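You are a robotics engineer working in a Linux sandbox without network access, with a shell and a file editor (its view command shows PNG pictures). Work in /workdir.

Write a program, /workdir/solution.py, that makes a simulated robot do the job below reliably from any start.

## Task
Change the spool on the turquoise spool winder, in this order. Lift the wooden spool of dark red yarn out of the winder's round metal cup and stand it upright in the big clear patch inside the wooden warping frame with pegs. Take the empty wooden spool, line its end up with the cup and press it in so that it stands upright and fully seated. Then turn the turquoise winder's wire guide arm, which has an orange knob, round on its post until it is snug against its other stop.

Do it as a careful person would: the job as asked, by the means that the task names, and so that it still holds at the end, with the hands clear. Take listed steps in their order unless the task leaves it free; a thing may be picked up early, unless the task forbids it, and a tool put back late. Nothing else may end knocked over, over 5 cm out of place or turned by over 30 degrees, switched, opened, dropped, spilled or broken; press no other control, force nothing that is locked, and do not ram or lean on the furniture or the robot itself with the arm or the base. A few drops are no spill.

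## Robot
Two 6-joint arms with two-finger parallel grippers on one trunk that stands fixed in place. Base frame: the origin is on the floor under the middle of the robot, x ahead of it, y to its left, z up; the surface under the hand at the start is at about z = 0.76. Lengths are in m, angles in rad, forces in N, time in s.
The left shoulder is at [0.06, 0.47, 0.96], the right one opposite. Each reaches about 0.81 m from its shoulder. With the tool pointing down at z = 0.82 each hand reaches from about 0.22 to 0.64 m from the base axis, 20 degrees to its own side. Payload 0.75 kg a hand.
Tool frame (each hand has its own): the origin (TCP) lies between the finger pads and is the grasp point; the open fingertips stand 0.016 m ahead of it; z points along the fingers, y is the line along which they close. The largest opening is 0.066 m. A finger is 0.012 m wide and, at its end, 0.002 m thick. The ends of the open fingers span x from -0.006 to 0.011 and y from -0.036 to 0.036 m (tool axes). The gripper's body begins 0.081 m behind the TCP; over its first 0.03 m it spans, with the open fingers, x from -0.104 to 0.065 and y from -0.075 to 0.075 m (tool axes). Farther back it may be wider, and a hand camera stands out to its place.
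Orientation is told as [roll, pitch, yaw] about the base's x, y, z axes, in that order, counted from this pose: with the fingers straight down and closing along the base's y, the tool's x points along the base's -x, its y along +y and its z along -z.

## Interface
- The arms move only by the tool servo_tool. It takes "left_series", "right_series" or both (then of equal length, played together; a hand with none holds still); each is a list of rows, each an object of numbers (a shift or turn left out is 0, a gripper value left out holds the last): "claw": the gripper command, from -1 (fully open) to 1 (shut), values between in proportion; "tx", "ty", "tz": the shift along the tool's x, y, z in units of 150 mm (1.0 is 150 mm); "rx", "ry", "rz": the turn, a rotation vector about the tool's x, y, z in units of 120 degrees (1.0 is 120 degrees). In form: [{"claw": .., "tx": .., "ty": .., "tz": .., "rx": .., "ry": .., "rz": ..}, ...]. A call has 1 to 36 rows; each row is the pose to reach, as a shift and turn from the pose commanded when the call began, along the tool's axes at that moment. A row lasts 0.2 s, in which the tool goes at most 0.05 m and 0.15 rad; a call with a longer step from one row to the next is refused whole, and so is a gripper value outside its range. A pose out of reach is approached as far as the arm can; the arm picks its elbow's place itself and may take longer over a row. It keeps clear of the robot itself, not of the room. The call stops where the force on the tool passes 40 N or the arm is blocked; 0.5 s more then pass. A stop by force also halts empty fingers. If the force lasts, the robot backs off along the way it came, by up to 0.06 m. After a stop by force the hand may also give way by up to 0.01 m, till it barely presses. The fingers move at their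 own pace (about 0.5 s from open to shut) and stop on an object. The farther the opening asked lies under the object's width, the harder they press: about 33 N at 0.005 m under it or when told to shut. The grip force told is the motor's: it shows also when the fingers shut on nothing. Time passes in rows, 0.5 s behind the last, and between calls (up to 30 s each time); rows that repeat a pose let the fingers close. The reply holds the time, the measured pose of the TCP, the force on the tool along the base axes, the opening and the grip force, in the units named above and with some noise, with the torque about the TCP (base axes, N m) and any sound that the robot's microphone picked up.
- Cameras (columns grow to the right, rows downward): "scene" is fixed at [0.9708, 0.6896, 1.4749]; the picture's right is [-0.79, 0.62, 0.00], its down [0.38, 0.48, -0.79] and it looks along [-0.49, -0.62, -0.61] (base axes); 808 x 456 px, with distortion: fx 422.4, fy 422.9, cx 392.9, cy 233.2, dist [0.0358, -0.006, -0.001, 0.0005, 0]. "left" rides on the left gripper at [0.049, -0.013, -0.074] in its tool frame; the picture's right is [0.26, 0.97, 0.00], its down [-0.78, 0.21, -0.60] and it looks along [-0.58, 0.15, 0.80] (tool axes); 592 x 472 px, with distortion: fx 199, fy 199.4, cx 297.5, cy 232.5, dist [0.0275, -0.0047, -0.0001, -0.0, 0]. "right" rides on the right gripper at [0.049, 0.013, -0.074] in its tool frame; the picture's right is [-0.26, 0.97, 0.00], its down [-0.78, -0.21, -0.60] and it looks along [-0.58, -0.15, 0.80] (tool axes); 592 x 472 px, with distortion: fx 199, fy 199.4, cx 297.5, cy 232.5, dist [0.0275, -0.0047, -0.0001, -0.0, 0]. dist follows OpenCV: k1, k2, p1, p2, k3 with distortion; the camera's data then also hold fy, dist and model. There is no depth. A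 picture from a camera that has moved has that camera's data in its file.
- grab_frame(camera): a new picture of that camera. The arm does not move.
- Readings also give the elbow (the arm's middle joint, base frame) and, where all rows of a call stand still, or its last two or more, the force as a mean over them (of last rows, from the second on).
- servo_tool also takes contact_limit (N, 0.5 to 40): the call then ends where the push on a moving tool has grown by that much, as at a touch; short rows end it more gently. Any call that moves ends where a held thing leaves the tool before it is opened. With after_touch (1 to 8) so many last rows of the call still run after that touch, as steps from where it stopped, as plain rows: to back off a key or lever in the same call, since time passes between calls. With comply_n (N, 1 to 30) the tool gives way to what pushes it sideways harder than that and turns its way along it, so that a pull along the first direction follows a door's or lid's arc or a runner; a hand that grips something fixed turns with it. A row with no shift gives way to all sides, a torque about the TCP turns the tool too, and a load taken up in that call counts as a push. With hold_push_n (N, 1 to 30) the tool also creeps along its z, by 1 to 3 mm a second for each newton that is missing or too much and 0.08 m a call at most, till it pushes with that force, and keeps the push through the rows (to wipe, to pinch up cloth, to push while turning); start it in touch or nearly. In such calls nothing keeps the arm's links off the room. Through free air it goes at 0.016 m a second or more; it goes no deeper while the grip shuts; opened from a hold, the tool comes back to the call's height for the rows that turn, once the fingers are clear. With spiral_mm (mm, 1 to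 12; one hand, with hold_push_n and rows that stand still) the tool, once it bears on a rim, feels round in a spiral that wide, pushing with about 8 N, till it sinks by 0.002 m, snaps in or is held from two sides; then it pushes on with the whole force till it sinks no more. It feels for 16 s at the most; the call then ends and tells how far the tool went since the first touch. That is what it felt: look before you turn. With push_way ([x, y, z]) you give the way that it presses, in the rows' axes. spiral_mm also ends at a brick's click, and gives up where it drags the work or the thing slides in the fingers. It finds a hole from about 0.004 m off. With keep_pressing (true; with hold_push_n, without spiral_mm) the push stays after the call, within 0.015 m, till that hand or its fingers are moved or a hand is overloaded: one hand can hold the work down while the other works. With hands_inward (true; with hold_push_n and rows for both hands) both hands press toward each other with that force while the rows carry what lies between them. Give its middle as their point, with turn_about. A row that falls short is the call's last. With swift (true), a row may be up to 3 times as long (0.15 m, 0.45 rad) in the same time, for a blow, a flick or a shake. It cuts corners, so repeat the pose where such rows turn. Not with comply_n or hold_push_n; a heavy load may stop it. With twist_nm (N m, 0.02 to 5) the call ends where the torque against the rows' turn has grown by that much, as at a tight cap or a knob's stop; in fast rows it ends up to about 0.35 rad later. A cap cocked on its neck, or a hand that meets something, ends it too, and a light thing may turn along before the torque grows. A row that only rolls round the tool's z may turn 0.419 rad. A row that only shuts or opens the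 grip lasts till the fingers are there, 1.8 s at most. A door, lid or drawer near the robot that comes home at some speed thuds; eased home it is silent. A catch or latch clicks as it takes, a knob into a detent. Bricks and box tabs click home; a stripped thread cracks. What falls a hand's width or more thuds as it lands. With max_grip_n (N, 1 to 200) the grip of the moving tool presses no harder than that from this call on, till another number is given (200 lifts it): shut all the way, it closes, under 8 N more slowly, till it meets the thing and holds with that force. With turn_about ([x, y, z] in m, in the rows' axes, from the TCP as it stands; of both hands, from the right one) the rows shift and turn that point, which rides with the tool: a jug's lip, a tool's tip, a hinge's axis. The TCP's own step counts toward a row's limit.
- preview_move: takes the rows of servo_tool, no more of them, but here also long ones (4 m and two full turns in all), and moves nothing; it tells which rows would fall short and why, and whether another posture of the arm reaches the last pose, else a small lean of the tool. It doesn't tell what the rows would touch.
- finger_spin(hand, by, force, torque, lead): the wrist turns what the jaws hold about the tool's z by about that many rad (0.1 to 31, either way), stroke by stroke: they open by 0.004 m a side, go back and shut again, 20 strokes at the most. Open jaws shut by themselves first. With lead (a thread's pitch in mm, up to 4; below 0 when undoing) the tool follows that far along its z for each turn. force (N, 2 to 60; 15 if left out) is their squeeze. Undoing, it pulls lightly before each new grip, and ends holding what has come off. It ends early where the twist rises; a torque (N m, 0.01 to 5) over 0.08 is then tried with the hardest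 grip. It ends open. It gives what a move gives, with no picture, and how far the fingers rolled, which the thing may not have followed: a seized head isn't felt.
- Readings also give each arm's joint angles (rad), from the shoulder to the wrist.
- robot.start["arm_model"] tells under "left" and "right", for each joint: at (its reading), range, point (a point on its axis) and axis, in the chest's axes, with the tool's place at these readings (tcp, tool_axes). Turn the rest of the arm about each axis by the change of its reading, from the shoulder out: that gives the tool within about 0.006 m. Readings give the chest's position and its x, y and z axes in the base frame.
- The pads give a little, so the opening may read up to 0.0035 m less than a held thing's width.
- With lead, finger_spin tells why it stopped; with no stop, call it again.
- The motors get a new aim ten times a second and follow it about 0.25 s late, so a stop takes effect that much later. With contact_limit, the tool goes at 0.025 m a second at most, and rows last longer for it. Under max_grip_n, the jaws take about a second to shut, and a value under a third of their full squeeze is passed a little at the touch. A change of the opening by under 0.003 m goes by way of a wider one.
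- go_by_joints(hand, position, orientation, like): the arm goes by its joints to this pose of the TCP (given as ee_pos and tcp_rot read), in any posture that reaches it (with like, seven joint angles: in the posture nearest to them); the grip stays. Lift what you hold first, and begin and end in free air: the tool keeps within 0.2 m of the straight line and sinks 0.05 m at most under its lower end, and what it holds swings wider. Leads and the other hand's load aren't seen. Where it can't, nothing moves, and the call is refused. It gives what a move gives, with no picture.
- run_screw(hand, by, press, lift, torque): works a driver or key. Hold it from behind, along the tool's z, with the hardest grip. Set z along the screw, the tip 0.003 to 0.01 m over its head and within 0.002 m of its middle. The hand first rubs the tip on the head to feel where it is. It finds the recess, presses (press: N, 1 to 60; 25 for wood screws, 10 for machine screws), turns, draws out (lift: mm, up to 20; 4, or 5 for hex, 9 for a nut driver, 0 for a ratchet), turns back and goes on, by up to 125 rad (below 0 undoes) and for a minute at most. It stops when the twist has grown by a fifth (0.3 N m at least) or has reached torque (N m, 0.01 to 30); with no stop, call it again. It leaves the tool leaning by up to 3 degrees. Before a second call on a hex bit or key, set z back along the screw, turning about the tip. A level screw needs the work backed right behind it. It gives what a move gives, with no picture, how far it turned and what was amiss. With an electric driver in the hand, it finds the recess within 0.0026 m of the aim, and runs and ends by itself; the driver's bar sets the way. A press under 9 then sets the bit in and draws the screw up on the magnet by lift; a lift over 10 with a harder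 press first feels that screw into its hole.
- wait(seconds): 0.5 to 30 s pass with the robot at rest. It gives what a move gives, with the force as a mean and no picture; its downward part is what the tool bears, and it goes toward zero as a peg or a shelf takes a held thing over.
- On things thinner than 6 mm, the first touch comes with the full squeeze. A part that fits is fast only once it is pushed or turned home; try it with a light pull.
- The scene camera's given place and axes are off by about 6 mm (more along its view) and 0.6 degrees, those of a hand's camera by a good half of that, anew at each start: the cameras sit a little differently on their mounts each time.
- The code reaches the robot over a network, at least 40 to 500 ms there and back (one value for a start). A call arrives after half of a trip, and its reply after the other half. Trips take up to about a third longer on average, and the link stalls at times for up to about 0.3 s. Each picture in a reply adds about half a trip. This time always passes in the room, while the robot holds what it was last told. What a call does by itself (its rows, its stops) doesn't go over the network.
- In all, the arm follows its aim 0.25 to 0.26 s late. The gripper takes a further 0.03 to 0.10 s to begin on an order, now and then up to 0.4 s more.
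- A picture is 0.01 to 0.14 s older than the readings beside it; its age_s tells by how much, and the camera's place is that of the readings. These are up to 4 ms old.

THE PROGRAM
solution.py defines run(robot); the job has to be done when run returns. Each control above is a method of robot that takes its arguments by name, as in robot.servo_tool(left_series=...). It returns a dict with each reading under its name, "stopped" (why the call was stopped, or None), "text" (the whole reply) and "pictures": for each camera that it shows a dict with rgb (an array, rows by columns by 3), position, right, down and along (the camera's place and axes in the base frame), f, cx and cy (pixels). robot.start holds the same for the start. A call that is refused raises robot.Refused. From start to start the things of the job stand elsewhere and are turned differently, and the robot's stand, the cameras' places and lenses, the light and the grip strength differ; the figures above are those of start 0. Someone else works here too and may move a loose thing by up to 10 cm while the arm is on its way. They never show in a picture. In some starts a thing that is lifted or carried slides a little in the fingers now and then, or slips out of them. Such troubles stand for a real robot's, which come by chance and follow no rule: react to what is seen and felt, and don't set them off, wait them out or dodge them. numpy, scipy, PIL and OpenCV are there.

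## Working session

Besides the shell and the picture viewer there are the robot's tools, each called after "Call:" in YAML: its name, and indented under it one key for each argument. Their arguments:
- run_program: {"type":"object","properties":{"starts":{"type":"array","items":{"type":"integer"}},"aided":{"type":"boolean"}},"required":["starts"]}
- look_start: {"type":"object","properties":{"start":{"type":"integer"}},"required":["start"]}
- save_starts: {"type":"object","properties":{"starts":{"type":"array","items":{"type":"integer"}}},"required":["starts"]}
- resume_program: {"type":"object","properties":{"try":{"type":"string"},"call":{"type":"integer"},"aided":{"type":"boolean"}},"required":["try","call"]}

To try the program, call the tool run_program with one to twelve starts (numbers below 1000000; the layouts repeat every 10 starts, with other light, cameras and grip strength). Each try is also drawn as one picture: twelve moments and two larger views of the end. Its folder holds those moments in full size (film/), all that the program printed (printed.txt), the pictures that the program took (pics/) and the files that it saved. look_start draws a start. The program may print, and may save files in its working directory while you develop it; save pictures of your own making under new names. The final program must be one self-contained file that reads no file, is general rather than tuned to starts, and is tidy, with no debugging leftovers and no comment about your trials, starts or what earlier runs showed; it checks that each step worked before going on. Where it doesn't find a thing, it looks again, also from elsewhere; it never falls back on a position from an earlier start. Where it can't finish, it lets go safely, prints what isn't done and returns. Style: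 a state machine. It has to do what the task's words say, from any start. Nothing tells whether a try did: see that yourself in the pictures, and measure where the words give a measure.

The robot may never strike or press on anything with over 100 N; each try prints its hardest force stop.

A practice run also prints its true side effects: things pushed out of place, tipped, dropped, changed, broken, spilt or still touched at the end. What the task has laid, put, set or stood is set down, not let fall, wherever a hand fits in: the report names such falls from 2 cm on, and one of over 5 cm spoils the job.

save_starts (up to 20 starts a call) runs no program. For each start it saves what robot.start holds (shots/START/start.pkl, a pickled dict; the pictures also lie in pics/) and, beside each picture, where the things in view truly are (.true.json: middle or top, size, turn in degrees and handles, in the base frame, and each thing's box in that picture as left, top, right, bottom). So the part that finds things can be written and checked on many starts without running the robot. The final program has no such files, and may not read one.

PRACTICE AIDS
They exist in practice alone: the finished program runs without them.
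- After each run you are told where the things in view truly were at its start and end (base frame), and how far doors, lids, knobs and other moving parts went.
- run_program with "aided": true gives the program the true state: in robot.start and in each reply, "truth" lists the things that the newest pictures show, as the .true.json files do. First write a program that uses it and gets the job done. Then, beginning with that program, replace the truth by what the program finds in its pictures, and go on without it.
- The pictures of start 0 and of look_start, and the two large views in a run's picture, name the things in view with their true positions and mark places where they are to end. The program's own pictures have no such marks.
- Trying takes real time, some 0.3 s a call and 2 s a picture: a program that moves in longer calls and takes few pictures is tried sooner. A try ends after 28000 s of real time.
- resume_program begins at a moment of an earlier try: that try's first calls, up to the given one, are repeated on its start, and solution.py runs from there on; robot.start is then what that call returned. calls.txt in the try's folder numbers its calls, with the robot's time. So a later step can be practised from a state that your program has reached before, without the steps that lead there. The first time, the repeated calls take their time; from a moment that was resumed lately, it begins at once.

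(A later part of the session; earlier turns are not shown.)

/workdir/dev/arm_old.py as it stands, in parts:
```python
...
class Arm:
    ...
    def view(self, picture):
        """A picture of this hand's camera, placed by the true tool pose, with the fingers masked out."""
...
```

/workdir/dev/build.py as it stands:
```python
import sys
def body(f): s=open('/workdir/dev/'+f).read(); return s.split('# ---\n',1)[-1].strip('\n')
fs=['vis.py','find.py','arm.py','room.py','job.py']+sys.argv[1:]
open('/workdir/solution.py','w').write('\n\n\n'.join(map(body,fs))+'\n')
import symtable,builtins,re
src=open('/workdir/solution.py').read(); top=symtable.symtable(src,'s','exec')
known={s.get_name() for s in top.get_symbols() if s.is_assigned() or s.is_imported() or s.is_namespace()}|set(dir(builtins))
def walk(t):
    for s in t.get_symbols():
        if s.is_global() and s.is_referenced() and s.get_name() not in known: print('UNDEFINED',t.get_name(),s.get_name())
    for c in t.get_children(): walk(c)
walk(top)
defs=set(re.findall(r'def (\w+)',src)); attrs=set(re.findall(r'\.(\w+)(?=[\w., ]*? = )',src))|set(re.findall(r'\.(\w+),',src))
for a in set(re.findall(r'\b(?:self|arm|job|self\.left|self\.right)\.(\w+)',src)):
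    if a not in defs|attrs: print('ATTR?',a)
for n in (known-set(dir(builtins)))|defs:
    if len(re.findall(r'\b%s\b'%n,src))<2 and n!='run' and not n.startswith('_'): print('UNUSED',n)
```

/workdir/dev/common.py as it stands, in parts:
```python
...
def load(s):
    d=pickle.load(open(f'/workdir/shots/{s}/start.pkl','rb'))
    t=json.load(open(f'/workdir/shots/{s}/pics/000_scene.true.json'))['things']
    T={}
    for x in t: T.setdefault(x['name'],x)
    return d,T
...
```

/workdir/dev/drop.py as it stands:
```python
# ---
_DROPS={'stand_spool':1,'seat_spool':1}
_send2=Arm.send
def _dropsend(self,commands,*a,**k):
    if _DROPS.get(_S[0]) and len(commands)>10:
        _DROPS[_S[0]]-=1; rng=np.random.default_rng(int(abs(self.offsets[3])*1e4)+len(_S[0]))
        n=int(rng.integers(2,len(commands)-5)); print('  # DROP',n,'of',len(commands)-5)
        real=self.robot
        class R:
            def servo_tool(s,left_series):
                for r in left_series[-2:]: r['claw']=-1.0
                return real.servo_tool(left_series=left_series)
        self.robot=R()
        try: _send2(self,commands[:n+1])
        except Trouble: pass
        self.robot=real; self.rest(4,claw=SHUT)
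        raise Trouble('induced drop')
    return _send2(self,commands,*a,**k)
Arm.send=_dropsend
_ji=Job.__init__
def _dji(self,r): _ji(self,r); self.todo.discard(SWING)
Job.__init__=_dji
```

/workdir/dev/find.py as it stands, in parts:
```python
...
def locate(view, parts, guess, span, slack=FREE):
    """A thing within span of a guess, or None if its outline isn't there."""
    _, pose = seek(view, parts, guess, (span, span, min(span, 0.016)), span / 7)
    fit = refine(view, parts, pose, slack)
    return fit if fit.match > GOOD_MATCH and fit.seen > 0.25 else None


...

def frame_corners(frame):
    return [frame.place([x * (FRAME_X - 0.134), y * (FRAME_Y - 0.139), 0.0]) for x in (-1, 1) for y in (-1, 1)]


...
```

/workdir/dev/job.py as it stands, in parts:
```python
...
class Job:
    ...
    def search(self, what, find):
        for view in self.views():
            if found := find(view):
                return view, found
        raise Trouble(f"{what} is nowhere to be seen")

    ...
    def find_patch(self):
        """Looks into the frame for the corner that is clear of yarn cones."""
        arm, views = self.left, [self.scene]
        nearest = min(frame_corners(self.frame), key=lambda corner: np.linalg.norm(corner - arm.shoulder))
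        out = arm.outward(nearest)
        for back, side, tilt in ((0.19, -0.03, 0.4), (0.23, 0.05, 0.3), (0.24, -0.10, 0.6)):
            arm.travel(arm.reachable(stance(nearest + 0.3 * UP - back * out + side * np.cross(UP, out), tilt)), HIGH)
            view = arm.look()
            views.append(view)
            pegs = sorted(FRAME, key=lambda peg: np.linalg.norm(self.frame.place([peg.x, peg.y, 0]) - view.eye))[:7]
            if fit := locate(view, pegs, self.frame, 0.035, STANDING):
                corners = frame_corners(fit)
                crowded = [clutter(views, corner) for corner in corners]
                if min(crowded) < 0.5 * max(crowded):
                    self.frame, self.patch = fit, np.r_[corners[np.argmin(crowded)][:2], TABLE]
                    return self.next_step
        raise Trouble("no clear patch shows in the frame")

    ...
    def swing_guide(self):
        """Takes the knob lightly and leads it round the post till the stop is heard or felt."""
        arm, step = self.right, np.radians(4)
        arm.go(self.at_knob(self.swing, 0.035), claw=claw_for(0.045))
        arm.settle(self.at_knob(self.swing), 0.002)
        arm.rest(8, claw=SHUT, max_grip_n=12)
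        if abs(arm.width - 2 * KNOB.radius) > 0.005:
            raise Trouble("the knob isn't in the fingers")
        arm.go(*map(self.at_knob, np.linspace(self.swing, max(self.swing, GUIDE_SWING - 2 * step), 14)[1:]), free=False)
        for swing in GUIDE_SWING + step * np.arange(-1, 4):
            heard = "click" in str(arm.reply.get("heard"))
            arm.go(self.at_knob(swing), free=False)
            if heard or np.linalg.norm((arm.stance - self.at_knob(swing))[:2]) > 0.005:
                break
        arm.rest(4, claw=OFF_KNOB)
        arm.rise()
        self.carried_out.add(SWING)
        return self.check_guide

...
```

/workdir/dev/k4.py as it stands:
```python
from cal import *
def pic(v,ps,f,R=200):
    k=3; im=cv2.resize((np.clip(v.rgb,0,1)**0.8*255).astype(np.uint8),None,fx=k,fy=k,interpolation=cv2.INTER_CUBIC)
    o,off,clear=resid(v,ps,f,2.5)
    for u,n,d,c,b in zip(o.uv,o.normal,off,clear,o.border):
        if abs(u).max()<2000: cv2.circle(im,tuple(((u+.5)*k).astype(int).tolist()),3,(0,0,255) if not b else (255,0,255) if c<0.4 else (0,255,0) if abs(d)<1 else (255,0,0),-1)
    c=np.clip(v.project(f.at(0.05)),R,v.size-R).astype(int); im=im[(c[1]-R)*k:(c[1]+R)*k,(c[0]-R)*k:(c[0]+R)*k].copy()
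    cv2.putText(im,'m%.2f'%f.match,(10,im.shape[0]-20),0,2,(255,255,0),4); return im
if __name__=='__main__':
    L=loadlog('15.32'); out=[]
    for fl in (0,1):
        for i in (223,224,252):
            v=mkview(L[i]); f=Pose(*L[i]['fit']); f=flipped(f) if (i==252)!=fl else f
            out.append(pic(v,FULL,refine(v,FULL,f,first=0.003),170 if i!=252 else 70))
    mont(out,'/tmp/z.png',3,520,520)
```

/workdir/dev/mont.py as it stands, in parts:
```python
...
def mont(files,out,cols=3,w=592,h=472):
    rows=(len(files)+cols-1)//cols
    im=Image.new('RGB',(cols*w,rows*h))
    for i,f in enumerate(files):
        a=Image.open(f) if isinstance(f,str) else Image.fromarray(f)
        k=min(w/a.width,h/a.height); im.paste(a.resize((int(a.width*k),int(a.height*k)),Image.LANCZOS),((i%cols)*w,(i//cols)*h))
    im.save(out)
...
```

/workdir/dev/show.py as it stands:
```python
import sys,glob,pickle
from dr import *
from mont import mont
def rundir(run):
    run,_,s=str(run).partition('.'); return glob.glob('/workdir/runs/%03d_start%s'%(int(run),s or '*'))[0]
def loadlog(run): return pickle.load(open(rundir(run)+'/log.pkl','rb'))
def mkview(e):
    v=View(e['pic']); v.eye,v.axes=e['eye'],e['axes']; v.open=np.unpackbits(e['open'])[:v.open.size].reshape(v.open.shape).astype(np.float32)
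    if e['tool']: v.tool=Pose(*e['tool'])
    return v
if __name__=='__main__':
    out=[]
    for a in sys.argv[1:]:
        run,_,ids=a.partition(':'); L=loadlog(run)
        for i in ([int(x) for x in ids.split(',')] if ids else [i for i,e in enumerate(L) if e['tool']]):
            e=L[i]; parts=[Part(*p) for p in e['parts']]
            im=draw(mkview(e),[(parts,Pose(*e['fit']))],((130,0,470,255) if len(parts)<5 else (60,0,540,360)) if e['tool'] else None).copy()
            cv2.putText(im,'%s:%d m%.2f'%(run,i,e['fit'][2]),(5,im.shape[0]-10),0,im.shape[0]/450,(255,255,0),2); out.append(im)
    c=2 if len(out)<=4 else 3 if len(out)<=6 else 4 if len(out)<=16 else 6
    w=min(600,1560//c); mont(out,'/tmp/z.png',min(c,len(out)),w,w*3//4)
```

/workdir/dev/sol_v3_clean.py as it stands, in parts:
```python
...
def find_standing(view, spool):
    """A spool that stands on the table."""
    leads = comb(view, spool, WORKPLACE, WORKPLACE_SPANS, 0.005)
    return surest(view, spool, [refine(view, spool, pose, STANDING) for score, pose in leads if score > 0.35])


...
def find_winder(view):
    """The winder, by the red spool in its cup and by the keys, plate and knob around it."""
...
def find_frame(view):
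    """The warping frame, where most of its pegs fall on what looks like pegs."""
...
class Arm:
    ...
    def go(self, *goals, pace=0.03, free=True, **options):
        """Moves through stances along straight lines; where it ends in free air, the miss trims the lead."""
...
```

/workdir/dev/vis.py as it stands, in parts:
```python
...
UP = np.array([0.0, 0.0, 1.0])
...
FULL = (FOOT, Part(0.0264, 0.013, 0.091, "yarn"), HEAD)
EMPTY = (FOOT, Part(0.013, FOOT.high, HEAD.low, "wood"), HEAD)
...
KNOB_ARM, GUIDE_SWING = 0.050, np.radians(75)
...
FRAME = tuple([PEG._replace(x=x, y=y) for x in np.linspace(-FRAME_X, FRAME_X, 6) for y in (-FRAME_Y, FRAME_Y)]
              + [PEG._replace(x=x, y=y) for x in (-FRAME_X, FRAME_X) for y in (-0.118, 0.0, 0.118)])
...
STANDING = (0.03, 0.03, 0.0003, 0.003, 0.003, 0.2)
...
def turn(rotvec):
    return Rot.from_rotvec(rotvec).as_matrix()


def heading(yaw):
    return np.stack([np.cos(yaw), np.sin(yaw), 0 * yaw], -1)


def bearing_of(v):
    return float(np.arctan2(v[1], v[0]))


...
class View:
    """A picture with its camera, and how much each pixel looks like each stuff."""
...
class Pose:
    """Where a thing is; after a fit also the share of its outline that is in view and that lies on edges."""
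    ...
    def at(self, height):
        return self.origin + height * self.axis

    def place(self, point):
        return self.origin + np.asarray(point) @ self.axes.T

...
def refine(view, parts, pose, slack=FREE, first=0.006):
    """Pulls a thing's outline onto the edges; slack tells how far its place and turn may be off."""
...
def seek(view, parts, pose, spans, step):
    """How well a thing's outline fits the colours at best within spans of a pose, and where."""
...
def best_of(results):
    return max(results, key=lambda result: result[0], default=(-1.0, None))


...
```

```bash
cd /workdir/dev && export OMP_NUM_THREADS=1; python3 - <<'E'
s=open('job.py').read()
old=s[s.index("            pegs = sorted(FRAME"):s.index("                corners = frame_corners(fit)")]
s=s.replace(old,'''            if fit := locate_frame(view, self.frame):
''')
s=s.replace("arm, step = self.right, np.radians(4)","arm, step = self.right, np.radians(2.5)")
s=s.replace('''        arm.go(*map(self.at_knob, np.linspace(self.swing, max(self.swing, GUIDE_SWING - 2 * step), 14)[1:]), free=False)
        for swing in GUIDE_SWING + step * np.arange(-1, 4):
''','''        near_stop = max(self.swing, GUIDE_SWING - 3 * step)
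        arm.go(*map(self.at_knob, np.linspace(self.swing, near_stop, 14)[1:]), free=False)
        for swing in GUIDE_SWING + step * np.arange(-2, 6):
''')
open('job.py','w').write(s)
s=open('find.py').read()
s=s.replace("(span, span, min(span, 0.016)), span / 7)","(span, span, min(span, 0.016, slack[2])), span / 7)")
s=s.replace('''def frame_corners(frame):''','''def locate_frame(view, guess):
    """The warping frame near a guess, by the pegs that are nearest to a hand's camera."""
    pegs = sorted(FRAME, key=lambda peg: np.linalg.norm(guess.place([peg.x, peg.y, 0]) - view.eye))[:7]
    fits = [locate(view, pegs, Pose(guess.origin, turn(yaw * UP) @ guess.axes), 0.035, STANDING)
            for yaw in np.radians(np.linspace(-6, 6, 9))]
    return best_of((fit.match, fit) for fit in fits if fit)[1]


def frame_corners(frame):''')
open('find.py','w').write(s)
E
ls ../shots | tr '\n' ' '; cat t9.py; python3 -c "
import json,glob
f=glob.glob('/workdir/shots/0/pics/*scene*true.json')[0]; d=json.load(open(f)); print(f,str(d)[:700])"
```

```text
0 1 10 11 12 13 14 15 16 17 18 19 2 3 4 5 6 7 8 9 /workdir/shots/0/pics/000_scene.true.json {'time_s': 0.0, 'things': [{'name': 'full spool', 'centre': [0.48, -0.08, 0.887], 'size': [0.058, 0.058, 0.103], 'yaw': -90.0, 'tilt': 0, 'foot_top_z': [0.836, 0.939], 'box': [344, 174, 369, 216]}, {'name': 'space inside the warping board', 'top': [0.75, 0.32, 0.76], 'size': [0.17, 0.14], 'yaw': -90.0}, {'name': 'empty spool', 'centre': [0.391, 0.205, 0.811], 'size': [0.058, 0.058, 0.103], 'yaw': -180.0, 'tilt': 0, 'foot_top_z': [0.76, 0.863], 'box': [444, 238, 473, 286]}, {'name': 'spool winder chuck', 'top': [0.48, -0.08, 0.836], 'size': [0.062, 0.062], 'yaw': -90.0}, {'name': 'spool winder guide arm', 'centre': [0.455, -0.185, 0.89], 'handles':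 [[0.48, -0.185, 0.927]], 'moves': 'turns', 'cat: t9.py: No such file or directory
```

Call:
save_starts:
  starts: [200,201,202,203,204,205,206,207,208,209,210,211,212,213,214,215,216,217,218,219]

```text
shots/200: start.pkl, pics/000_scene.true.json, pics/000_right.true.json, pics/000_left.true.json
shots/201: start.pkl, pics/000_scene.true.json, pics/000_right.true.json, pics/000_left.true.json
shots/202: start.pkl, pics/000_scene.true.json, pics/000_right.true.json, pics/000_left.true.json
shots/203: start.pkl, pics/000_scene.true.json, pics/000_right.true.json, pics/000_left.true.json
shots/204: start.pkl, pics/000_scene.true.json, pics/000_right.true.json, pics/000_left.true.json
shots/205: start.pkl, pics/000_scene.true.json, pics/000_right.true.json, pics/000_left.true.json
shots/206: start.pkl, pics/000_scene.true.json, pics/000_right.true.json, pics/000_left.true.json
shots/207: start.pkl, pics/000_scene.true.json, pics/000_right.true.json, pics/000_left.true.json
shots/208: start.pkl, pics/000_scene.true.json, pics/000_right.true.json, pics/000_left.true.json
shots/209: start.pkl, pics/000_scene.true.json, pics/000_right.true.json, pics/000_left.true.json
shots/210: start.pkl, pics/000_scene.true.json, pics/000_right.true.json, pics/000_left.true.json
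shots/211: start.pkl, pics/000_scene.true.json, pics/000_right.true.json, pics/000_left.true.json
shots/212: start.pkl, pics/000_scene.true.json, pics/000_right.true.json, pics/000_left.true.json
shots/213: start.pkl, pics/000_scene.true.json, pics/000_right.true.json, pics/000_left.true.json
shots/214: start.pkl, pics/000_scene.true.json, pics/000_right.true.json, pics/000_left.true.json
shots/215: start.pkl, pics/000_scene.true.json, pics/000_right.true.json, pics/000_left.true.json
shots/216: start.pkl, pics/000_scene.true.json, pics/000_right.true.json, pics/000_left.true.json
shots/217: start.pkl, pics/000_scene.true.json, pics/000_right.true.json, pics/000_left.true.json
shots/218: start.pkl, pics/000_scene.true.json, pics/000_right.true.json, pics/000_left.true.json
shots/219: start.pkl, pics/000_scene.true.json, pics/000_right.true.json, pics/000_left.true.json
```

```bash
cd /workdir/dev && export OMP_NUM_THREADS=1; cat > k10.py <<'E'
from cal import *
import json
def truth(s):
    T={}
    for k in (s%10,s%10+10,s%10+200,s%10+210):
        for f in glob.glob('/workdir/shots/%d/pics/*.true.json'%k):
            for t in json.load(open(f))['things']: T.setdefault(t['name'],np.array(t.get('centre',t.get('top'))))
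    return T
for s in range(int(sys.argv[1]),int(sys.argv[2])):
    v=View(pickle.load(open('/workdir/shots/%d/start.pkl'%s,'rb'))['pictures']['scene']); T=truth(s)
    w,e,f=find_winder(v),find_standing(v,EMPTY),find_frame(v)
    d=lambda p,t:'None' if not p else '%s y%.0f m%.2f'%(((p.origin-t)[:2]*1e3).round().astype(int),np.degrees(bearing_of(p.axes[:,0])),p.match)
    print(s,'W',d(w,T['full spool']),'E',d(e,T['empty spool']),'F',d(f,T['full spool']+[0.375,0.275,0])[:-6])
E
python3 k10.py 200 220
```

```text
200 W [18 -7] y-1 m0.78 E [23 -8] y0 m0.96 F [15 -5] y0
201 W [14  5] y-0 m0.79 E [16  2] y-0 m0.94 F [5 5] y0
202 W [-5  5] y0 m0.78 E [-7  6] y0 m0.90 F [-10  10] y1
203 W [ 8 17] y-0 m0.87 E [ 8 19] y-0 m0.98 F [ 0 25] y0
204 W [ 7 -2] y-0 m0.74 E [ 9 -3] y0 m0.93 F [0 0] y0
205 W [-7 10] y0 m0.83 E [-9 20] y0 m0.98 F [-10  15] y0
206 W [-10   6] y0 m0.82 E [-12   9] y0 m0.87 F [-15  10] y1
207 W [19 12] y0 m0.72 E [16  4] y0 m0.91 F [ 5 10] y0
208 W [-4  8] y0 m0.77 E [-4  9] y-0 m0.97 F [-10   5] y0
209 W [-8 -2] y-0 m0.88 E [-8 -1] y-0 m0.98 F [-5  5] y0
210 W [16  4] y0 m0.80 E [16  1] y-0 m0.88 F [0 5] y1
211 W [10  6] y-1 m0.83 E [15  7] y0 m0.97 F [10  5] y0
212 W [-25 -17] y0 m0.79 E [-24 -10] y0 m0.99 F [-20  -5] y0
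213 W [-2 -3] y1 m0.76 E [-4 -1] y0 m0.77 F [-5 10] y1
214 W [-9 -1] y-0 m0.83 E [-10   3] y-0 m0.98 F [-10   5] y1
215 W [-2 -8] y-0 m0.79 E [ -2 -10] y-0 m0.97 F [-10 -10] y0
216 W [ 7 18] y-0 m0.76 E [ 6 13] y0 m0.94 F [-5 15] y0
217 W [9 2] y0 m0.86 E [8 3] y-0 m0.97 F [5 5] y0
218 W [-2  4] y0 m0.83 E [-2  7] y0 m0.95 F [-10   5] y0
219 W [ -7 -18] y-1 m0.73 E [ -5 -22] y-0 m0.86 F [-20 -20] y0
```

```bash
cd /workdir/dev && python3 build.py dbg.py drop.py
```

```text
ATTR? _goal
```

Call:
run_program:
  starts: [31,32,34,35,36,37]
  aided: true

```text
start 31: the program ran to its end; ended at 264 s after 120 calls; force stops 0; side effects: none; picture: runs/020_start31/film.png
truly, at the start (base frame, m): full spool middle [0.43, -0.08, 0.887], turned -90.0 degrees; space inside the warping board top [0.7, 0.32, 0.76], turned -90.0 degrees; empty spool middle [0.319, 0.22, 0.811], turned -79.0 degrees; spool winder chuck top [0.43, -0.08, 0.836], turned -90.0 degrees; spool winder guide arm middle [0.405, -0.185, 0.89], turned to 0.0 degrees (shut 0.0, open 75.0); spool winder run key middle [0.32, -0.12, 0.824], slid to -0.0 (shut 0.0, open 0.002); counter zero key middle [0.32, -0.055, 0.824], slid to -0.0 (shut 0.0, open 0.002); spool winder chuck middle [0.43, -0.08, 0.835], turned to -0.0 degrees (shut 0.0, open 360.0); spool winder middle [0.39, -0.05, 0.808], turned -90.0 degrees; taut yarn hank middle [0.576, 0.2, 0.813], turned -90.0 degrees; spool winder cord middle [0.429, -0.358, 0.769]
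truly, at the end (base frame, m): full spool middle [0.713, 0.32, 0.812], turned -48.0 degrees; space inside the warping board top [0.7, 0.32, 0.76], turned -90.0 degrees; empty spool middle [0.428, -0.079, 0.887], turned 179.0 degrees; spool winder chuck top [0.43, -0.08, 0.836], turned -90.0 degrees; spool winder guide arm middle [0.405, -0.185, 0.89], turned to 0.0 degrees (shut 0.0, open 75.0); spool winder cord middle [0.429, -0.358, 0.769]; spool winder plug middle [0.573, -0.42, 0.78], turned -88.0 degrees
truly, parts that move: spool winder guide arm turns from 0 (shut) to 75 (open) degrees: 0 at the start, 0 to 0 on the way, 0 at the end; spool winder run key slides from 0 (shut) to 2 (open) mm: -0 at the start, -0 to -0 on the way, -0 at the end; counter zero key slides from 0 (shut) to 2 (open) mm: -0 at the start, -0 to -0 on the way, -0 at the end; spool winder chuck turns from 0 (shut) to 360 (open) degrees: -0 at the start, -3.9 to 0.7 on the way, -3.9 at the end
stand_spool: induced drop
seat_spool: induced drop
Done.

start 32: the program ran to its end; ended at 108 s after 35 calls; force stops 0; side effects: full spool tipped; full spool was dropped, not set down; full spool was not pressed home; picture: runs/020_start32/film.png
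truly, at the start (base frame, m): full spool middle [0.43, -0.08, 0.887], turned -90.0 degrees; space inside the warping board top [0.7, 0.32, 0.76], turned -90.0 degrees; empty spool middle [0.319, 0.213, 0.811], turned 25.0 degrees; spool winder chuck top [0.43, -0.08, 0.836], turned -90.0 degrees; spool winder guide arm middle [0.405, -0.185, 0.89], turned to 0.0 degrees (shut 0.0, open 75.0); counter zero key middle [0.32, -0.055, 0.824], slid to -0.0 (shut 0.0, open 0.002); spool winder run key middle [0.32, -0.12, 0.824], slid to -0.0 (shut 0.0, open 0.002); spool winder chuck middle [0.43, -0.08, 0.835], turned to -0.0 degrees (shut 0.0, open 360.0); spool winder middle [0.39, -0.05, 0.808], turned -90.0 degrees; taut yarn hank middle [0.576, 0.2, 0.813], turned -90.0 degrees
truly, at the end (base frame, m): full spool middle [0.527, 0.03, 0.832], turned 1.0 degrees; space inside the warping board top [0.7, 0.32, 0.76], turned -90.0 degrees; empty spool middle [0.319, 0.213, 0.811], turned 25.0 degrees; spool winder chuck top [0.43, -0.08, 0.836], turned -90.0 degrees; spool winder guide arm middle [0.405, -0.185, 0.89], turned to 0.0 degrees (shut 0.0, open 75.0); spool winder cord middle [0.429, -0.358, 0.769]; spool winder plug middle [0.573, -0.42, 0.78], turned -88.0 degrees
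truly, parts that move: spool winder guide arm turns from 0 (shut) to 75 (open) degrees: 0 at the start, 0 to 0 on the way, 0 at the end; counter zero key slides from 0 (shut) to 2 (open) mm: -0 at the start, -0 to -0 on the way, -0 at the end; spool winder run key slides from 0 (shut) to 2 (open) mm: -0 at the start, -0 to -0 on the way, -0 at the end; spool winder chuck turns from 0 (shut) to 360 (open) degrees: -0 at the start, -1.7 to -0 on the way, -1.7 at the end
stand_spool: induced drop
take_spool: the hand can't get at the spool
take_spool: the hand can't get at the spool
take_spool: the hand can't get at the spool
take_spool: the hand can't get at the spool
Not done: stand the red spool in the frame; seat the empty spool in the cup

start 34: the program ran to its end; ended at 91 s after 41 calls; force stops 0; side effects: full spool was dropped, not set down; picture: runs/020_start34/film.png
truly, at the start (base frame, m): full spool middle [0.43, -0.08, 0.887], turned -90.0 degrees; space inside the warping board top [0.7, 0.32, 0.76], turned -90.0 degrees; empty spool middle [0.39, 0.313, 0.811], turned 140.0 degrees; spool winder chuck top [0.43, -0.08, 0.836], turned -90.0 degrees; spool winder guide arm middle [0.405, -0.185, 0.89], turned to 0.0 degrees (shut 0.0, open 75.0); counter zero key middle [0.32, -0.055, 0.824], slid to -0.0 (shut 0.0, open 0.002); spool winder run key middle [0.32, -0.12, 0.824], slid to -0.0 (shut 0.0, open 0.002); spool winder chuck middle [0.43, -0.08, 0.835], turned to -0.0 degrees (shut 0.0, open 360.0); spool winder middle [0.39, -0.05, 0.808], turned -90.0 degrees; taut yarn hank middle [0.576, 0.2, 0.813], turned -90.0 degrees
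truly, at the end (base frame, m): full spool middle [0.542, -0.169, 0.811], turned 168.0 degrees; space inside the warping board top [0.7, 0.32, 0.76], turned -90.0 degrees; empty spool middle [0.39, 0.313, 0.811], turned 140.0 degrees; spool winder chuck top [0.43, -0.08, 0.836], turned -90.0 degrees; spool winder guide arm middle [0.405, -0.185, 0.89], turned to 0.0 degrees (shut 0.0, open 75.0); spool winder cord middle [0.429, -0.358, 0.769]; spool winder plug middle [0.573, -0.42, 0.78], turned -88.0 degrees
truly, parts that move: spool winder guide arm turns from 0 (shut) to 75 (open) degrees: 0 at the start, 0 to 0 on the way, 0 at the end; counter zero key slides from 0 (shut) to 2 (open) mm: -0 at the start, -0 to -0 on the way, -0 at the end; spool winder run key slides from 0 (shut) to 2 (open) mm: -0 at the start, -0 to -0 on the way, -0 at the end; spool winder chuck turns from 0 (shut) to 360 (open) degrees: -0 at the start, -0 to 4.6 on the way, 4.6 at the end
stand_spool: induced drop
take_spool: the hand can't get at the spool
take_spool: the hand can't get at the spool
take_spool: the hand can't get at the spool
take_spool: the hand can't get at the spool
Not done: stand the red spool in the frame; seat the empty spool in the cup

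start 35: the program ran to its end; ended at 422 s after 145 calls; force stops 0; side effects: spool is still touched; picture: runs/020_start35/film.png
truly, at the start (base frame, m): full spool middle [0.48, -0.03, 0.887], turned -90.0 degrees; space inside the warping board top [0.75, 0.37, 0.76], turned -90.0 degrees; empty spool middle [0.506, 0.367, 0.811], turned -13.0 degrees; spool winder chuck top [0.48, -0.03, 0.836], turned -90.0 degrees; spool winder guide arm middle [0.455, -0.135, 0.89], turned to 0.0 degrees (shut 0.0, open 75.0); spool winder run key middle [0.37, -0.07, 0.824], slid to -0.0 (shut 0.0, open 0.002); counter zero key middle [0.37, -0.005, 0.824], slid to -0.0 (shut 0.0, open 0.002); spool winder chuck middle [0.48, -0.03, 0.835], turned to -0.0 degrees (shut 0.0, open 360.0); spool winder middle [0.44, 0.0, 0.808], turned -90.0 degrees; taut yarn hank middle [0.626, 0.25, 0.813], turned -90.0 degrees; spool winder cord middle [0.479, -0.308, 0.769]
truly, at the end (base frame, m): full spool middle [0.759, 0.37, 0.812], turned -151.0 degrees; space inside the warping board top [0.75, 0.37, 0.76], turned -90.0 degrees; empty spool middle [0.292, 0.517, 1.121], turned 101.0 degrees; spool winder chuck top [0.48, -0.03, 0.836], turned -90.0 degrees; spool winder guide arm middle [0.455, -0.135, 0.89], turned to 0.0 degrees (shut 0.0, open 75.0); spool winder cord middle [0.479, -0.308, 0.769]
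truly, parts that move: spool winder guide arm turns from 0 (shut) to 75 (open) degrees: 0 at the start, 0 to 0 on the way, 0 at the end; spool winder run key slides from 0 (shut) to 2 (open) mm: -0 at the start, -0 to -0 on the way, -0 at the end; counter zero key slides from 0 (shut) to 2 (open) mm: -0 at the start, -0 to -0 on the way, -0 at the end; spool winder chuck turns from 0 (shut) to 360 (open) degrees: -0 at the start, -0.5 to -0 on the way, -0.3 at the end
stand_spool: induced drop
stand_spool: stopped in row 9 (left hand): the held thing left the tool; the commanded pose is now the measured one
seat_spool: induced drop
take_spool: the hand can't get at the spool
rest_spool: there is no room to put the spool down
rest_spool: there is no room to put the spool down
rest_spool: there is no room to put the spool down
rest_spool: there is no room to put the spool down
rest_spool: there is no room to put the spool down
Not done: seat the empty spool in the cup

start 36: the program ran to its end; ended at 1183 s after 167 calls; force stops 0; side effects: full spool tipped; full spool was dropped, not set down; full spool was not pressed home; picture: runs/020_start36/film.png
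truly, at the start (base frame, m): full spool middle [0.48, -0.08, 0.887], turned -90.0 degrees; space inside the warping board top [0.75, 0.32, 0.76], turned -90.0 degrees; empty spool middle [0.428, 0.179, 0.811], turned -137.0 degrees; spool winder chuck top [0.48, -0.08, 0.836], turned -90.0 degrees; spool winder guide arm middle [0.455, -0.185, 0.89], turned to 0.0 degrees (shut 0.0, open 75.0); counter zero key middle [0.37, -0.055, 0.824], slid to -0.0 (shut 0.0, open 0.002); spool winder run key middle [0.37, -0.12, 0.824], slid to -0.0 (shut 0.0, open 0.002); spool winder middle [0.44, -0.05, 0.808], turned -90.0 degrees; spool winder chuck middle [0.48, -0.08, 0.835], turned to -0.0 degrees (shut 0.0, open 360.0)
truly, at the end (base frame, m): full spool middle [0.716, 0.29, 0.789], turned -90.0 degrees; empty spool middle [0.428, 0.179, 0.811], turned -137.0 degrees; spool winder chuck top [0.48, -0.08, 0.836], turned -90.0 degrees; spool winder guide arm middle [0.455, -0.185, 0.89], turned to 0.0 degrees (shut 0.0, open 75.0); spool winder cord middle [0.479, -0.358, 0.769]
truly, parts that move: spool winder guide arm turns from 0 (shut) to 75 (open) degrees: 0 at the start, 0 to 0 on the way, 0 at the end; counter zero key slides from 0 (shut) to 2 (open) mm: -0 at the start, -0 to -0 on the way, -0 at the end; spool winder run key slides from 0 (shut) to 2 (open) mm: -0 at the start, -0 to -0 on the way, -0 at the end; spool winder chuck turns from 0 (shut) to 360 (open) degrees: -0 at the start, -0 to -0 on the way, 0 at the end
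stand_spool: induced drop
check_spool: the spool is nowhere to be seen
check_spool: the spool is nowhere to be seen
check_spool: the spool is nowhere to be seen
check_spool: the spool is nowhere to be seen
Not done: stand the red spool in the frame; seat the empty spool in the cup

start 37: the program ran to its end; ended at 465 s after 186 calls; force stops 0; side effects: spool was dropped, not set down; full spool was dropped, not set down; picture: runs/020_start37/film.png
truly, at the start (base frame, m): full spool middle [0.43, -0.13, 0.887], turned -90.0 degrees; space inside the warping board top [0.7, 0.27, 0.76], turned -90.0 degrees; empty spool middle [0.387, 0.219, 0.811], turned -34.0 degrees; spool winder guide arm middle [0.405, -0.235, 0.89], turned to 0.0 degrees (shut 0.0, open 75.0); counter zero key middle [0.32, -0.105, 0.824], slid to -0.0 (shut 0.0, open 0.002); spool winder run key middle [0.32, -0.17, 0.824], slid to -0.0 (shut 0.0, open 0.002); spool winder chuck middle [0.43, -0.13, 0.835], turned to -0.0 degrees (shut 0.0, open 360.0); spool winder middle [0.39, -0.1, 0.808], turned -90.0 degrees; taut yarn hank middle [0.576, 0.15, 0.813], turned -90.0 degrees
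truly, at the end (base frame, m): full spool middle [0.71, 0.269, 0.812], turned 82.0 degrees; space inside the warping board top [0.7, 0.27, 0.76], turned -90.0 degrees; empty spool middle [0.431, -0.131, 0.887], turned 136.0 degrees; spool winder chuck top [0.43, -0.13, 0.836], turned -90.0 degrees; spool winder guide arm middle [0.405, -0.235, 0.89], turned to 0.0 degrees (shut 0.0, open 75.0); spool winder cord middle [0.429, -0.408, 0.769]; spool winder plug middle [0.573, -0.47, 0.78], turned -88.0 degrees; spool winder run key middle [0.32, -0.17, 0.824], slid to -0.0 (shut 0.0, open 0.002)
truly, parts that move: spool winder guide arm turns from 0 (shut) to 75 (open) degrees: 0 at the start, 0 to 0 on the way, 0 at the end; counter zero key slides from 0 (shut) to 2 (open) mm: -0 at the start, -0 to -0 on the way, -0 at the end; spool winder run key slides from 0 (shut) to 2 (open) mm: -0 at the start, -0 to -0 on the way, -0 at the end; spool winder chuck turns from 0 (shut) to 360 (open) degrees: -0 at the start, -0 to 1.7 on the way, 1.7 at the end; spool winder chuck turns from 0 (shut) to 360 (open) degrees: -0 at the start, -0 to 3.1 on the way, 0.2 at the end
stand_spool: induced drop
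seat_spool: induced drop
Done.
```

```bash
cd /workdir/dev && cat > sm2.sh <<'E'
for d in /workdir/runs/$1_*$2; do echo "== $(basename $d)"; grep "^TAP\|^GUIDE\|^GRIP\|^SPOOL\|^DROP\|^[a-z_]*: \|^Done\|^Not done" $d/trace.txt | sed 's/\(\.[0-9][0-9]\)[0-9]*/\1/g; s/\([0-9]\)\.[0-9]\? *\([] ]\)/\1\2/g' | cut -c1-60 | tr '\n' ';'; echo; done
E
sh sm2.sh 020; grep -h "dropped\|fell\|fall" ../runs/020_start37/*.txt | cut -c1-300 | head; grep -n "thud\|heard" ../runs/020_start37/trace.txt | cut -c1-200
```

```text
== 020_start31
SPOOL [443 -69 886] lean 1 to 116 m0.81;GRIP head t49 r-3 slant 49 gap 61;DROP 5 of 23;stand_spool: induced drop;SPOOL [450 -46 900] lean 0 to 136 m0.88;GRIP head t49 r-3 slant 50 gap 71;TAP [717 335 761] gap 4;SPOOL [325 229 810] lean 1 to -38 m1.00;GRIP head t49 r-0 slant 51 gap 21;DROP 2 of 20;seat_spool: induced drop;SPOOL [379 283 788] lean 90 to 45 m0.99;GRIP head t-11 r-69 slant 89 gap 9;TAP [460 250 760] gap 31;SPOOL [454 255 810] lean 0 to -8 m0.94;GRIP head t49 r-1 slant 50 gap 73;TAP [444 -72 837] gap 51;Done.;
== 020_start32
SPOOL [440 -73 887] lean 1 to 121 m0.82;GRIP head t49 r-4 slant 49 gap 62;DROP 7 of 24;stand_spool: induced drop;SPOOL [532 39 833] lean 86 to 92 m0.75;take_spool: the hand can't get at the spool;SPOOL [534 38 831] lean 89 to -92 m0.80;take_spool: the hand can't get at the spool;SPOOL [534 38 830] lean 89 to -92 m0.82;take_spool: the hand can't get at the spool;SPOOL [534 38 830] lean 89 to -92 m0.81;take_spool: the hand can't get at the spool;Not done: stand the red spool in the frame; seat the empty s;
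== 020_start34
SPOOL [426 -87 887] lean 1 to 116 m0.83;GRIP head t49 r2 slant 49 gap 62;DROP 8 of 24;stand_spool: induced drop;SPOOL [537 -177 810] lean 1 to -25 m0.74;take_spool: the hand can't get at the spool;SPOOL [537 -178 811] lean 1 to 119 m0.77;take_spool: the hand can't get at the spool;SPOOL [537 -178 811] lean 1 to 105 m0.76;take_spool: the hand can't get at the spool;SPOOL [537 -178 811] lean 1 to 115 m0.76;take_spool: the hand can't get at the spool;Not done: stand the red spool in the frame; seat the empty s;
== 020_start35
SPOOL [476 -27 887] lean 1 to 129 m0.86;GRIP head t52 r-2 slant 49 gap 60;DROP 13 of 23;stand_spool: induced drop;SPOOL [612 216 861] lean 91 to -29 m0.87;GRIP foot t12 r4 slant 101 gap 11;TAP [386 291 788] gap 12;SPOOL [431 267 789] lean 90 to -28 m0.86;GRIP head t-8 r-2 slant 80 gap 13;TAP [410 229 763] gap 25;SPOOL [408 231 811] lean 0 to -71 m0.87;GRIP head t52 r-1 slant 50 gap 43;stand_spool: stopped in row 9 (left hand): the held thing le;SPOOL [433 228 811] lean 0 to -39 m0.89;GRIP head t52 r-1 slant 50 gap 37;TAP [755 373 763] gap 11;SPOOL [498 369 812] lean 0 to 58 m0.97;GRIP head t52 r-2 slant 50 gap 73;DROP 3 of 24;seat_spool: induced drop;SPOOL [725 364 816] lean 41 to -2 m0.64;take_spool: the hand can't get at the spool;SPOOL [406 210 788] lean 90 to -46 m1.00;GRIP head t2 r8 slant 90 gap 13;rest_spool: there is no room to put the spool down;rest_spool: there is no room to put the spool down;rest_spool: there is no room to put the spool down;rest_spool: there is no room to put the spool down;rest_spool: there is no room to put the spool down;Not done: seat the empty spool in the cup;
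== 020_start36
SPOOL [476 -84 887] lean 1 to 123 m0.82;GRIP head t50 r-0 slant 49 gap 62;DROP 21 of 23;stand_spool: induced drop;check_spool: the spool is nowhere to be seen;check_spool: the spool is nowhere to be seen;check_spool: the spool is nowhere to be seen;check_spool: the spool is nowhere to be seen;Not done: stand the red spool in the frame; seat the empty s;
== 020_start37
SPOOL [433 -125 886] lean 1 to 126 m0.80;GRIP head t51 r-2 slant 49 gap 61;DROP 16 of 23;stand_spool: induced drop;SPOOL [443 137 789] lean 90 to -179 m0.90;GRIP foot t1 r140 slant 89 gap 12;TAP [386 369 787] gap 12;SPOOL [434 354 788] lean 90 to -16 m0.87;GRIP head t1 r-2 slant 90 gap 14;TAP [385 367 787] gap 14;SPOOL [433 353 788] lean 90 to -15 m0.88;GRIP head t1 r-3 slant 90 gap 14;TAP [393 401 787] gap 13;SPOOL [443 391 787] lean 90 to -11 m0.84;GRIP head t-9 r-2 slant 80 gap 11;TAP [453 430 759] gap 27;SPOOL [448 430 809] lean 0 to -22 m0.82;GRIP head t51 r-1 slant 50 gap 74;TAP [710 274 759] gap -0;SPOOL [385 223 810] lean 0 to -33 m0.99;GRIP head t51 r-1 slant 50 gap 44;DROP 15 of 22;seat_spool: induced drop;SPOOL [486 228 787] lean 90 to 136 m0.94;GRIP head t41 r-161 slant 52 gap 11;TAP [434 -128 836] gap 61;Done.;
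```

```bash
cd /workdir/dev && python3 - <<'E'
import re
last={}
for l in open('/workdir/runs/020_start37/trace.txt'):
    if l.startswith('STATE') and 'check' not in l and 'next' not in l: print('\n'+l.split()[1],end=': ')
    w=re.search(r' w([\d.]+)/',l)
    for k,p,t in re.findall(r' ([fe])\[([-\d ]+)\]/(\d+)',l):
        p=list(map(int,p.split()))+[int(t)]
        if k not in last or max(abs(a-b) for a,b in zip(p,last[k]))>1: print(k,*p,'w'+w[1][:2],end=' | '); last[k]=p
E
```

```text
survey: f 430 -130 887 0 w66 | 
find_patch: e 387 219 811 0 w66 | 
take_spool: f 430 -128 916 0 w53 | 
stand_spool: f 497 132 818 14 w66 | f 445 132 789 90 w0. | 
regroup: 
take_spool: f 444 132 817 90 w54 | 
rest_spool: f 436 350 846 91 w54 | f 435 350 800 90 w54 | f 436 350 796 90 w54 | f 436 350 790 90 w54 | f 438 350 789 90 w53 | 
take_spool: f 440 350 821 91 w46 | 
rest_spool: f 436 349 848 90 w46 | f 437 349 799 90 w46 | f 435 350 795 90 w46 | f 434 350 789 90 w46 | f 436 349 789 90 w46 | 
take_spool: f 438 350 789 90 w46 | f 439 349 820 90 w46 | 
rest_spool: f 446 387 849 90 w46 | f 444 387 799 90 w46 | f 445 388 795 90 w46 | f 444 388 790 91 w46 | f 447 387 789 90 w46 | 
take_spool: f 448 387 821 90 w54 | 
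rest_spool: f 448 428 870 0 w54 | f 450 426 823 0 w54 | f 450 427 818 0 w54 | f 451 427 816 1 w54 | f 451 427 812 0 w54 | 
take_spool: f 451 426 847 0 w53 | 
stand_spool: f 628 293 985 1 w53 | f 703 270 844 1 w53 | f 708 271 825 0 w53 | f 707 269 821 0 w53 | f 708 269 814 0 w53 | f 708 270 812 0 w53 | f 710 269 812 0 w53 | 
take_spool: e 389 221 847 0 w52 | 
seat_spool: e 366 101 813 126 w66 | 
regroup: e 488 223 789 90 w66 | 
take_spool: e 487 221 790 89 w54 | e 489 223 824 89 w54 | 
seat_spool: e 431 -130 931 0 w54 | e 429 -129 905 0 w54 | e 430 -131 904 0 w54 | e 431 -130 899 0 w54 | e 428 -131 893 0 w54 | e 429 -131 888 0 w54 | e 430 -130 890 1 w53 | e 431 -131 887 0 w66 | 
review: 
finish: 
finish: 
```

```bash
cd /workdir/dev && export OMP_NUM_THREADS=1; grep -B22 -A3 -m1 "no room" ../runs/020_start35/trace.txt | cut -c1-150; grep -B8 "^SPOOL .725" ../runs/020_start35/trace.txt | cut -c1-150; grep -B3 -A3 "held thing left the tool; the commanded pose is now the measured one$" ../runs/020_start35/trace.txt | cut -c1-150; grep -n "stand_spool\|servo" ../runs/020_start35/calls.txt | sed -n 1,2p | cut -c1-200
```

```text
fit 729 v56 3 wood [372.5 247.7 790.7] [40. -41.1 -0. ] m0.74 s1.00
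fit 730 v56 3 wood [372.5 247.7 790.7] [40. -41.1 -0. ] m0.74 s1.00
fit 731 v56 3 wood [444.3 174. 790.5] [-40. 41. 0.2] m0.55 s1.00
HOLD [46.3 0.2 -1.7] tilt 90 side 0 m0.74
l _dropsend t389.4 [412.5 204.6 818.3 1.6 7.9] miss [-0.2 0. -2.8] F [1 0 -4] w21.8/29 e[413 207 820]/90
fit 732 v57 3 wood [372.2 247.6 822.4] [39.9 -41.1 -0.5] m0.75 s1.00
fit 733 v57 3 wood [372.2 247.6 822.4] [39.9 -41.1 -0.5] m0.75 s1.00
fit 734 v57 3 wood [372.2 247.6 822.4] [39.9 -41.1 -0.5] m0.75 s1.00
fit 735 v57 3 wood [444. 173.9 821.4] [-40. 41. 0.6] m0.56 s1.00
HOLD [46.3 0.2 -1.6] tilt 90 side 0 m0.75
STATE rest_spool cpu 112
fit 736 v58 3 wood [372.3 247.6 822.4] [40. -41.1 -0.5] m0.74 s1.00
fit 737 v58 3 wood [372.3 247.6 822.4] [40. -41.1 -0.5] m0.74 s1.00
fit 738 v58 3 wood [372.3 247.6 822.4] [40. -41.1 -0.5] m0.74 s1.00
fit 739 v58 3 wood [444.1 173.9 821.4] [-40. 41. 0.6] m0.56 s1.00
HOLD [46.3 0.2 -1.6] tilt 90 side 0 m0.74
l _dropsend t398.6 [439.7 351.1 844.3 1.8 -2.9] miss [0.4 0.8 -1.3] F [10 -3 -2] w18.5/29 e[439 352 862]/89
fit 740 v59 3 wood [383.1 369.1 863.3] [55.2 -15.2 0.8] m0.59 s1.00
fit 741 v59 3 wood [383.1 369.1 863.3] [55.2 -15.2 0.8] m0.59 s1.00
fit 752 v59 3 wood [383.1 369.1 863.3] [55.2 -15.2 0.8] m0.59 s1.00
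fit 753 v59 3 wood [482.3 341.8 864.7] [-55.2 15.2 -0.7] m0.51 s1.00
HOLD [46.3 0.3 -17.4] tilt 89 side 0 m0.59
rest_spool: there is no room to put the spool down
STATE regroup cpu 116
STATE rest_spool cpu 116
fit 754 v60 3 wood [382.5 369.3 863.1] [55.2 -15.2 0.7] m0.59 s1.00
STATE regroup cpu 56
STATE next_step cpu 56
STATE check_spool cpu 56
l _dropsend t294.9 [418.5 386.8 997.3 30.2 0. ] miss [0.5 -0.3 -3.1] F [6 -4 -3] w65.9/0 e[412 206 789]/90
fit 245 v48 3 wood [739.9 363.6 760. ] [0. 0. 57.3] m0.47 s1.00
fit 338 v48 3 wood [691.8 365.4 777.3] [37.4 -1.3 43.4] m0.64 s1.00
fit 339 v48 3 wood [763.5 363.3 853.6] [-40.9 1.1 -40.1] m0.62 s1.00
STATE take_spool cpu 66
SPOOL [725.4 364.3 816.3] lean 41 to -2 m0.64
HOLD [1.6 0.7 -6.9] tilt 50 side 0 m0.79
STATE stand_spool cpu 44
l _dropsend t205.7 [430.9 231.8 1029.8 51.2 -1.5] miss [-253.3 -150.1 -3.4] F [14 -8 2] w0.0/22 stopped in row 9 (left hand): the held thing left the 
stand_spool: stopped in row 9 (left hand): the held thing left the tool; the commanded pose is now the measured one
STATE regroup cpu 44
STATE next_step cpu 44
STATE check_spool cpu 44
2:2 6.3 s servo_tool
7:7 19.1 s servo_tool
```

```bash
cd /workdir/dev && export OMP_NUM_THREADS=1; cat > k11.py <<'E'
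from k4 import *
L=loadlog('20.36'); seen={}
for i,e in enumerate(L):
    if e['state']=='check_spool' and e['n']>14: seen.setdefault(e['n'],[]).append(i)
out=[]
for n,ids in list(seen.items())[:12]:
    v=mkview(L[ids[0]]); best=max(ids,key=lambda i:L[i]['fit'][2])
    fits=[]
    for y in (0,np.pi):
        ax=turn(np.pi/2*heading(y)); p=Pose(np.array([0.712,0.286,0.789])-0.0515*ax[:,2],ax); s,p=seek(v,FULL,p,(0.02,0.02,0.005),0.003); fits.append((refine(v,FULL,p),s))
    f,s=max(fits,key=lambda f:f[0].match)
    print(n,'hand' if L[ids[0]]['tool'] else 'scene','best %.2f'%L[best]['fit'][2],Pose(*L[best]['fit']).at(0.05)*1e3,'true: lead %.2f m%.2f s%.2f'%(s,f.match,f.seen),f.at(0.05)*1e3)
    if f.seen>0.5: out.append(pic(v,FULL,f,60))
mont(out[:8],'/tmp/z.png',4,380,380)
E
python3 k11.py
```

```text
15 hand best 0.54 [ 806.1 -512.1  810. ] true: lead 0.00 m0.00 s0.00 [691.  266.5 783. ]
16 scene best 0.82 [713.7 299.9 800.5] true: lead 0.14 m0.20 s1.00 [715.9 294.1 783.8]
17 hand best 0.54 [704.9 287.  796.2] true: lead 0.11 m0.09 s1.00 [702.9 306.2 788.1]
18 scene best 0.80 [718.7 308.5 792.4] true: lead 0.14 m0.20 s1.00 [715.7 294.4 783.7]
19 hand best 0.56 [710.2 285.1 790.7] true: lead 0.18 m0.16 s1.00 [694.4 274.4 833.3]
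20 hand best 0.65 [716.5 283.  781.5] true: lead 0.18 m0.19 s0.89 [733.6 281.7 792.3]
21 hand best 0.51 [710.8 284.9 790.2] true: lead 0.13 m0.19 s1.00 [702.7 270.  820.7]
22 hand best 0.77 [565.3 436.9 840.3] true: lead 0.21 m0.52 s0.47 [732.9 298.2 794.1]
23 hand best 0.76 [640.7 -20.7 865.9] true: lead 0.12 m0.16 s1.00 [701.7 268.4 820.9]
24 hand best 0.68 [676.5 -40.4 858.1] true: lead 0.16 m0.15 s1.00 [733.4 294.6 781.1]
25 hand best 0.65 [711.2 285.9 788.8] true: lead 0.13 m0.16 s0.93 [732.4 265.6 789.2]
26 hand best 0.82 [561.3 442.2 916.4] true: lead 0.18 m0.18 s1.00 [707.7 272.5 813.9]
```

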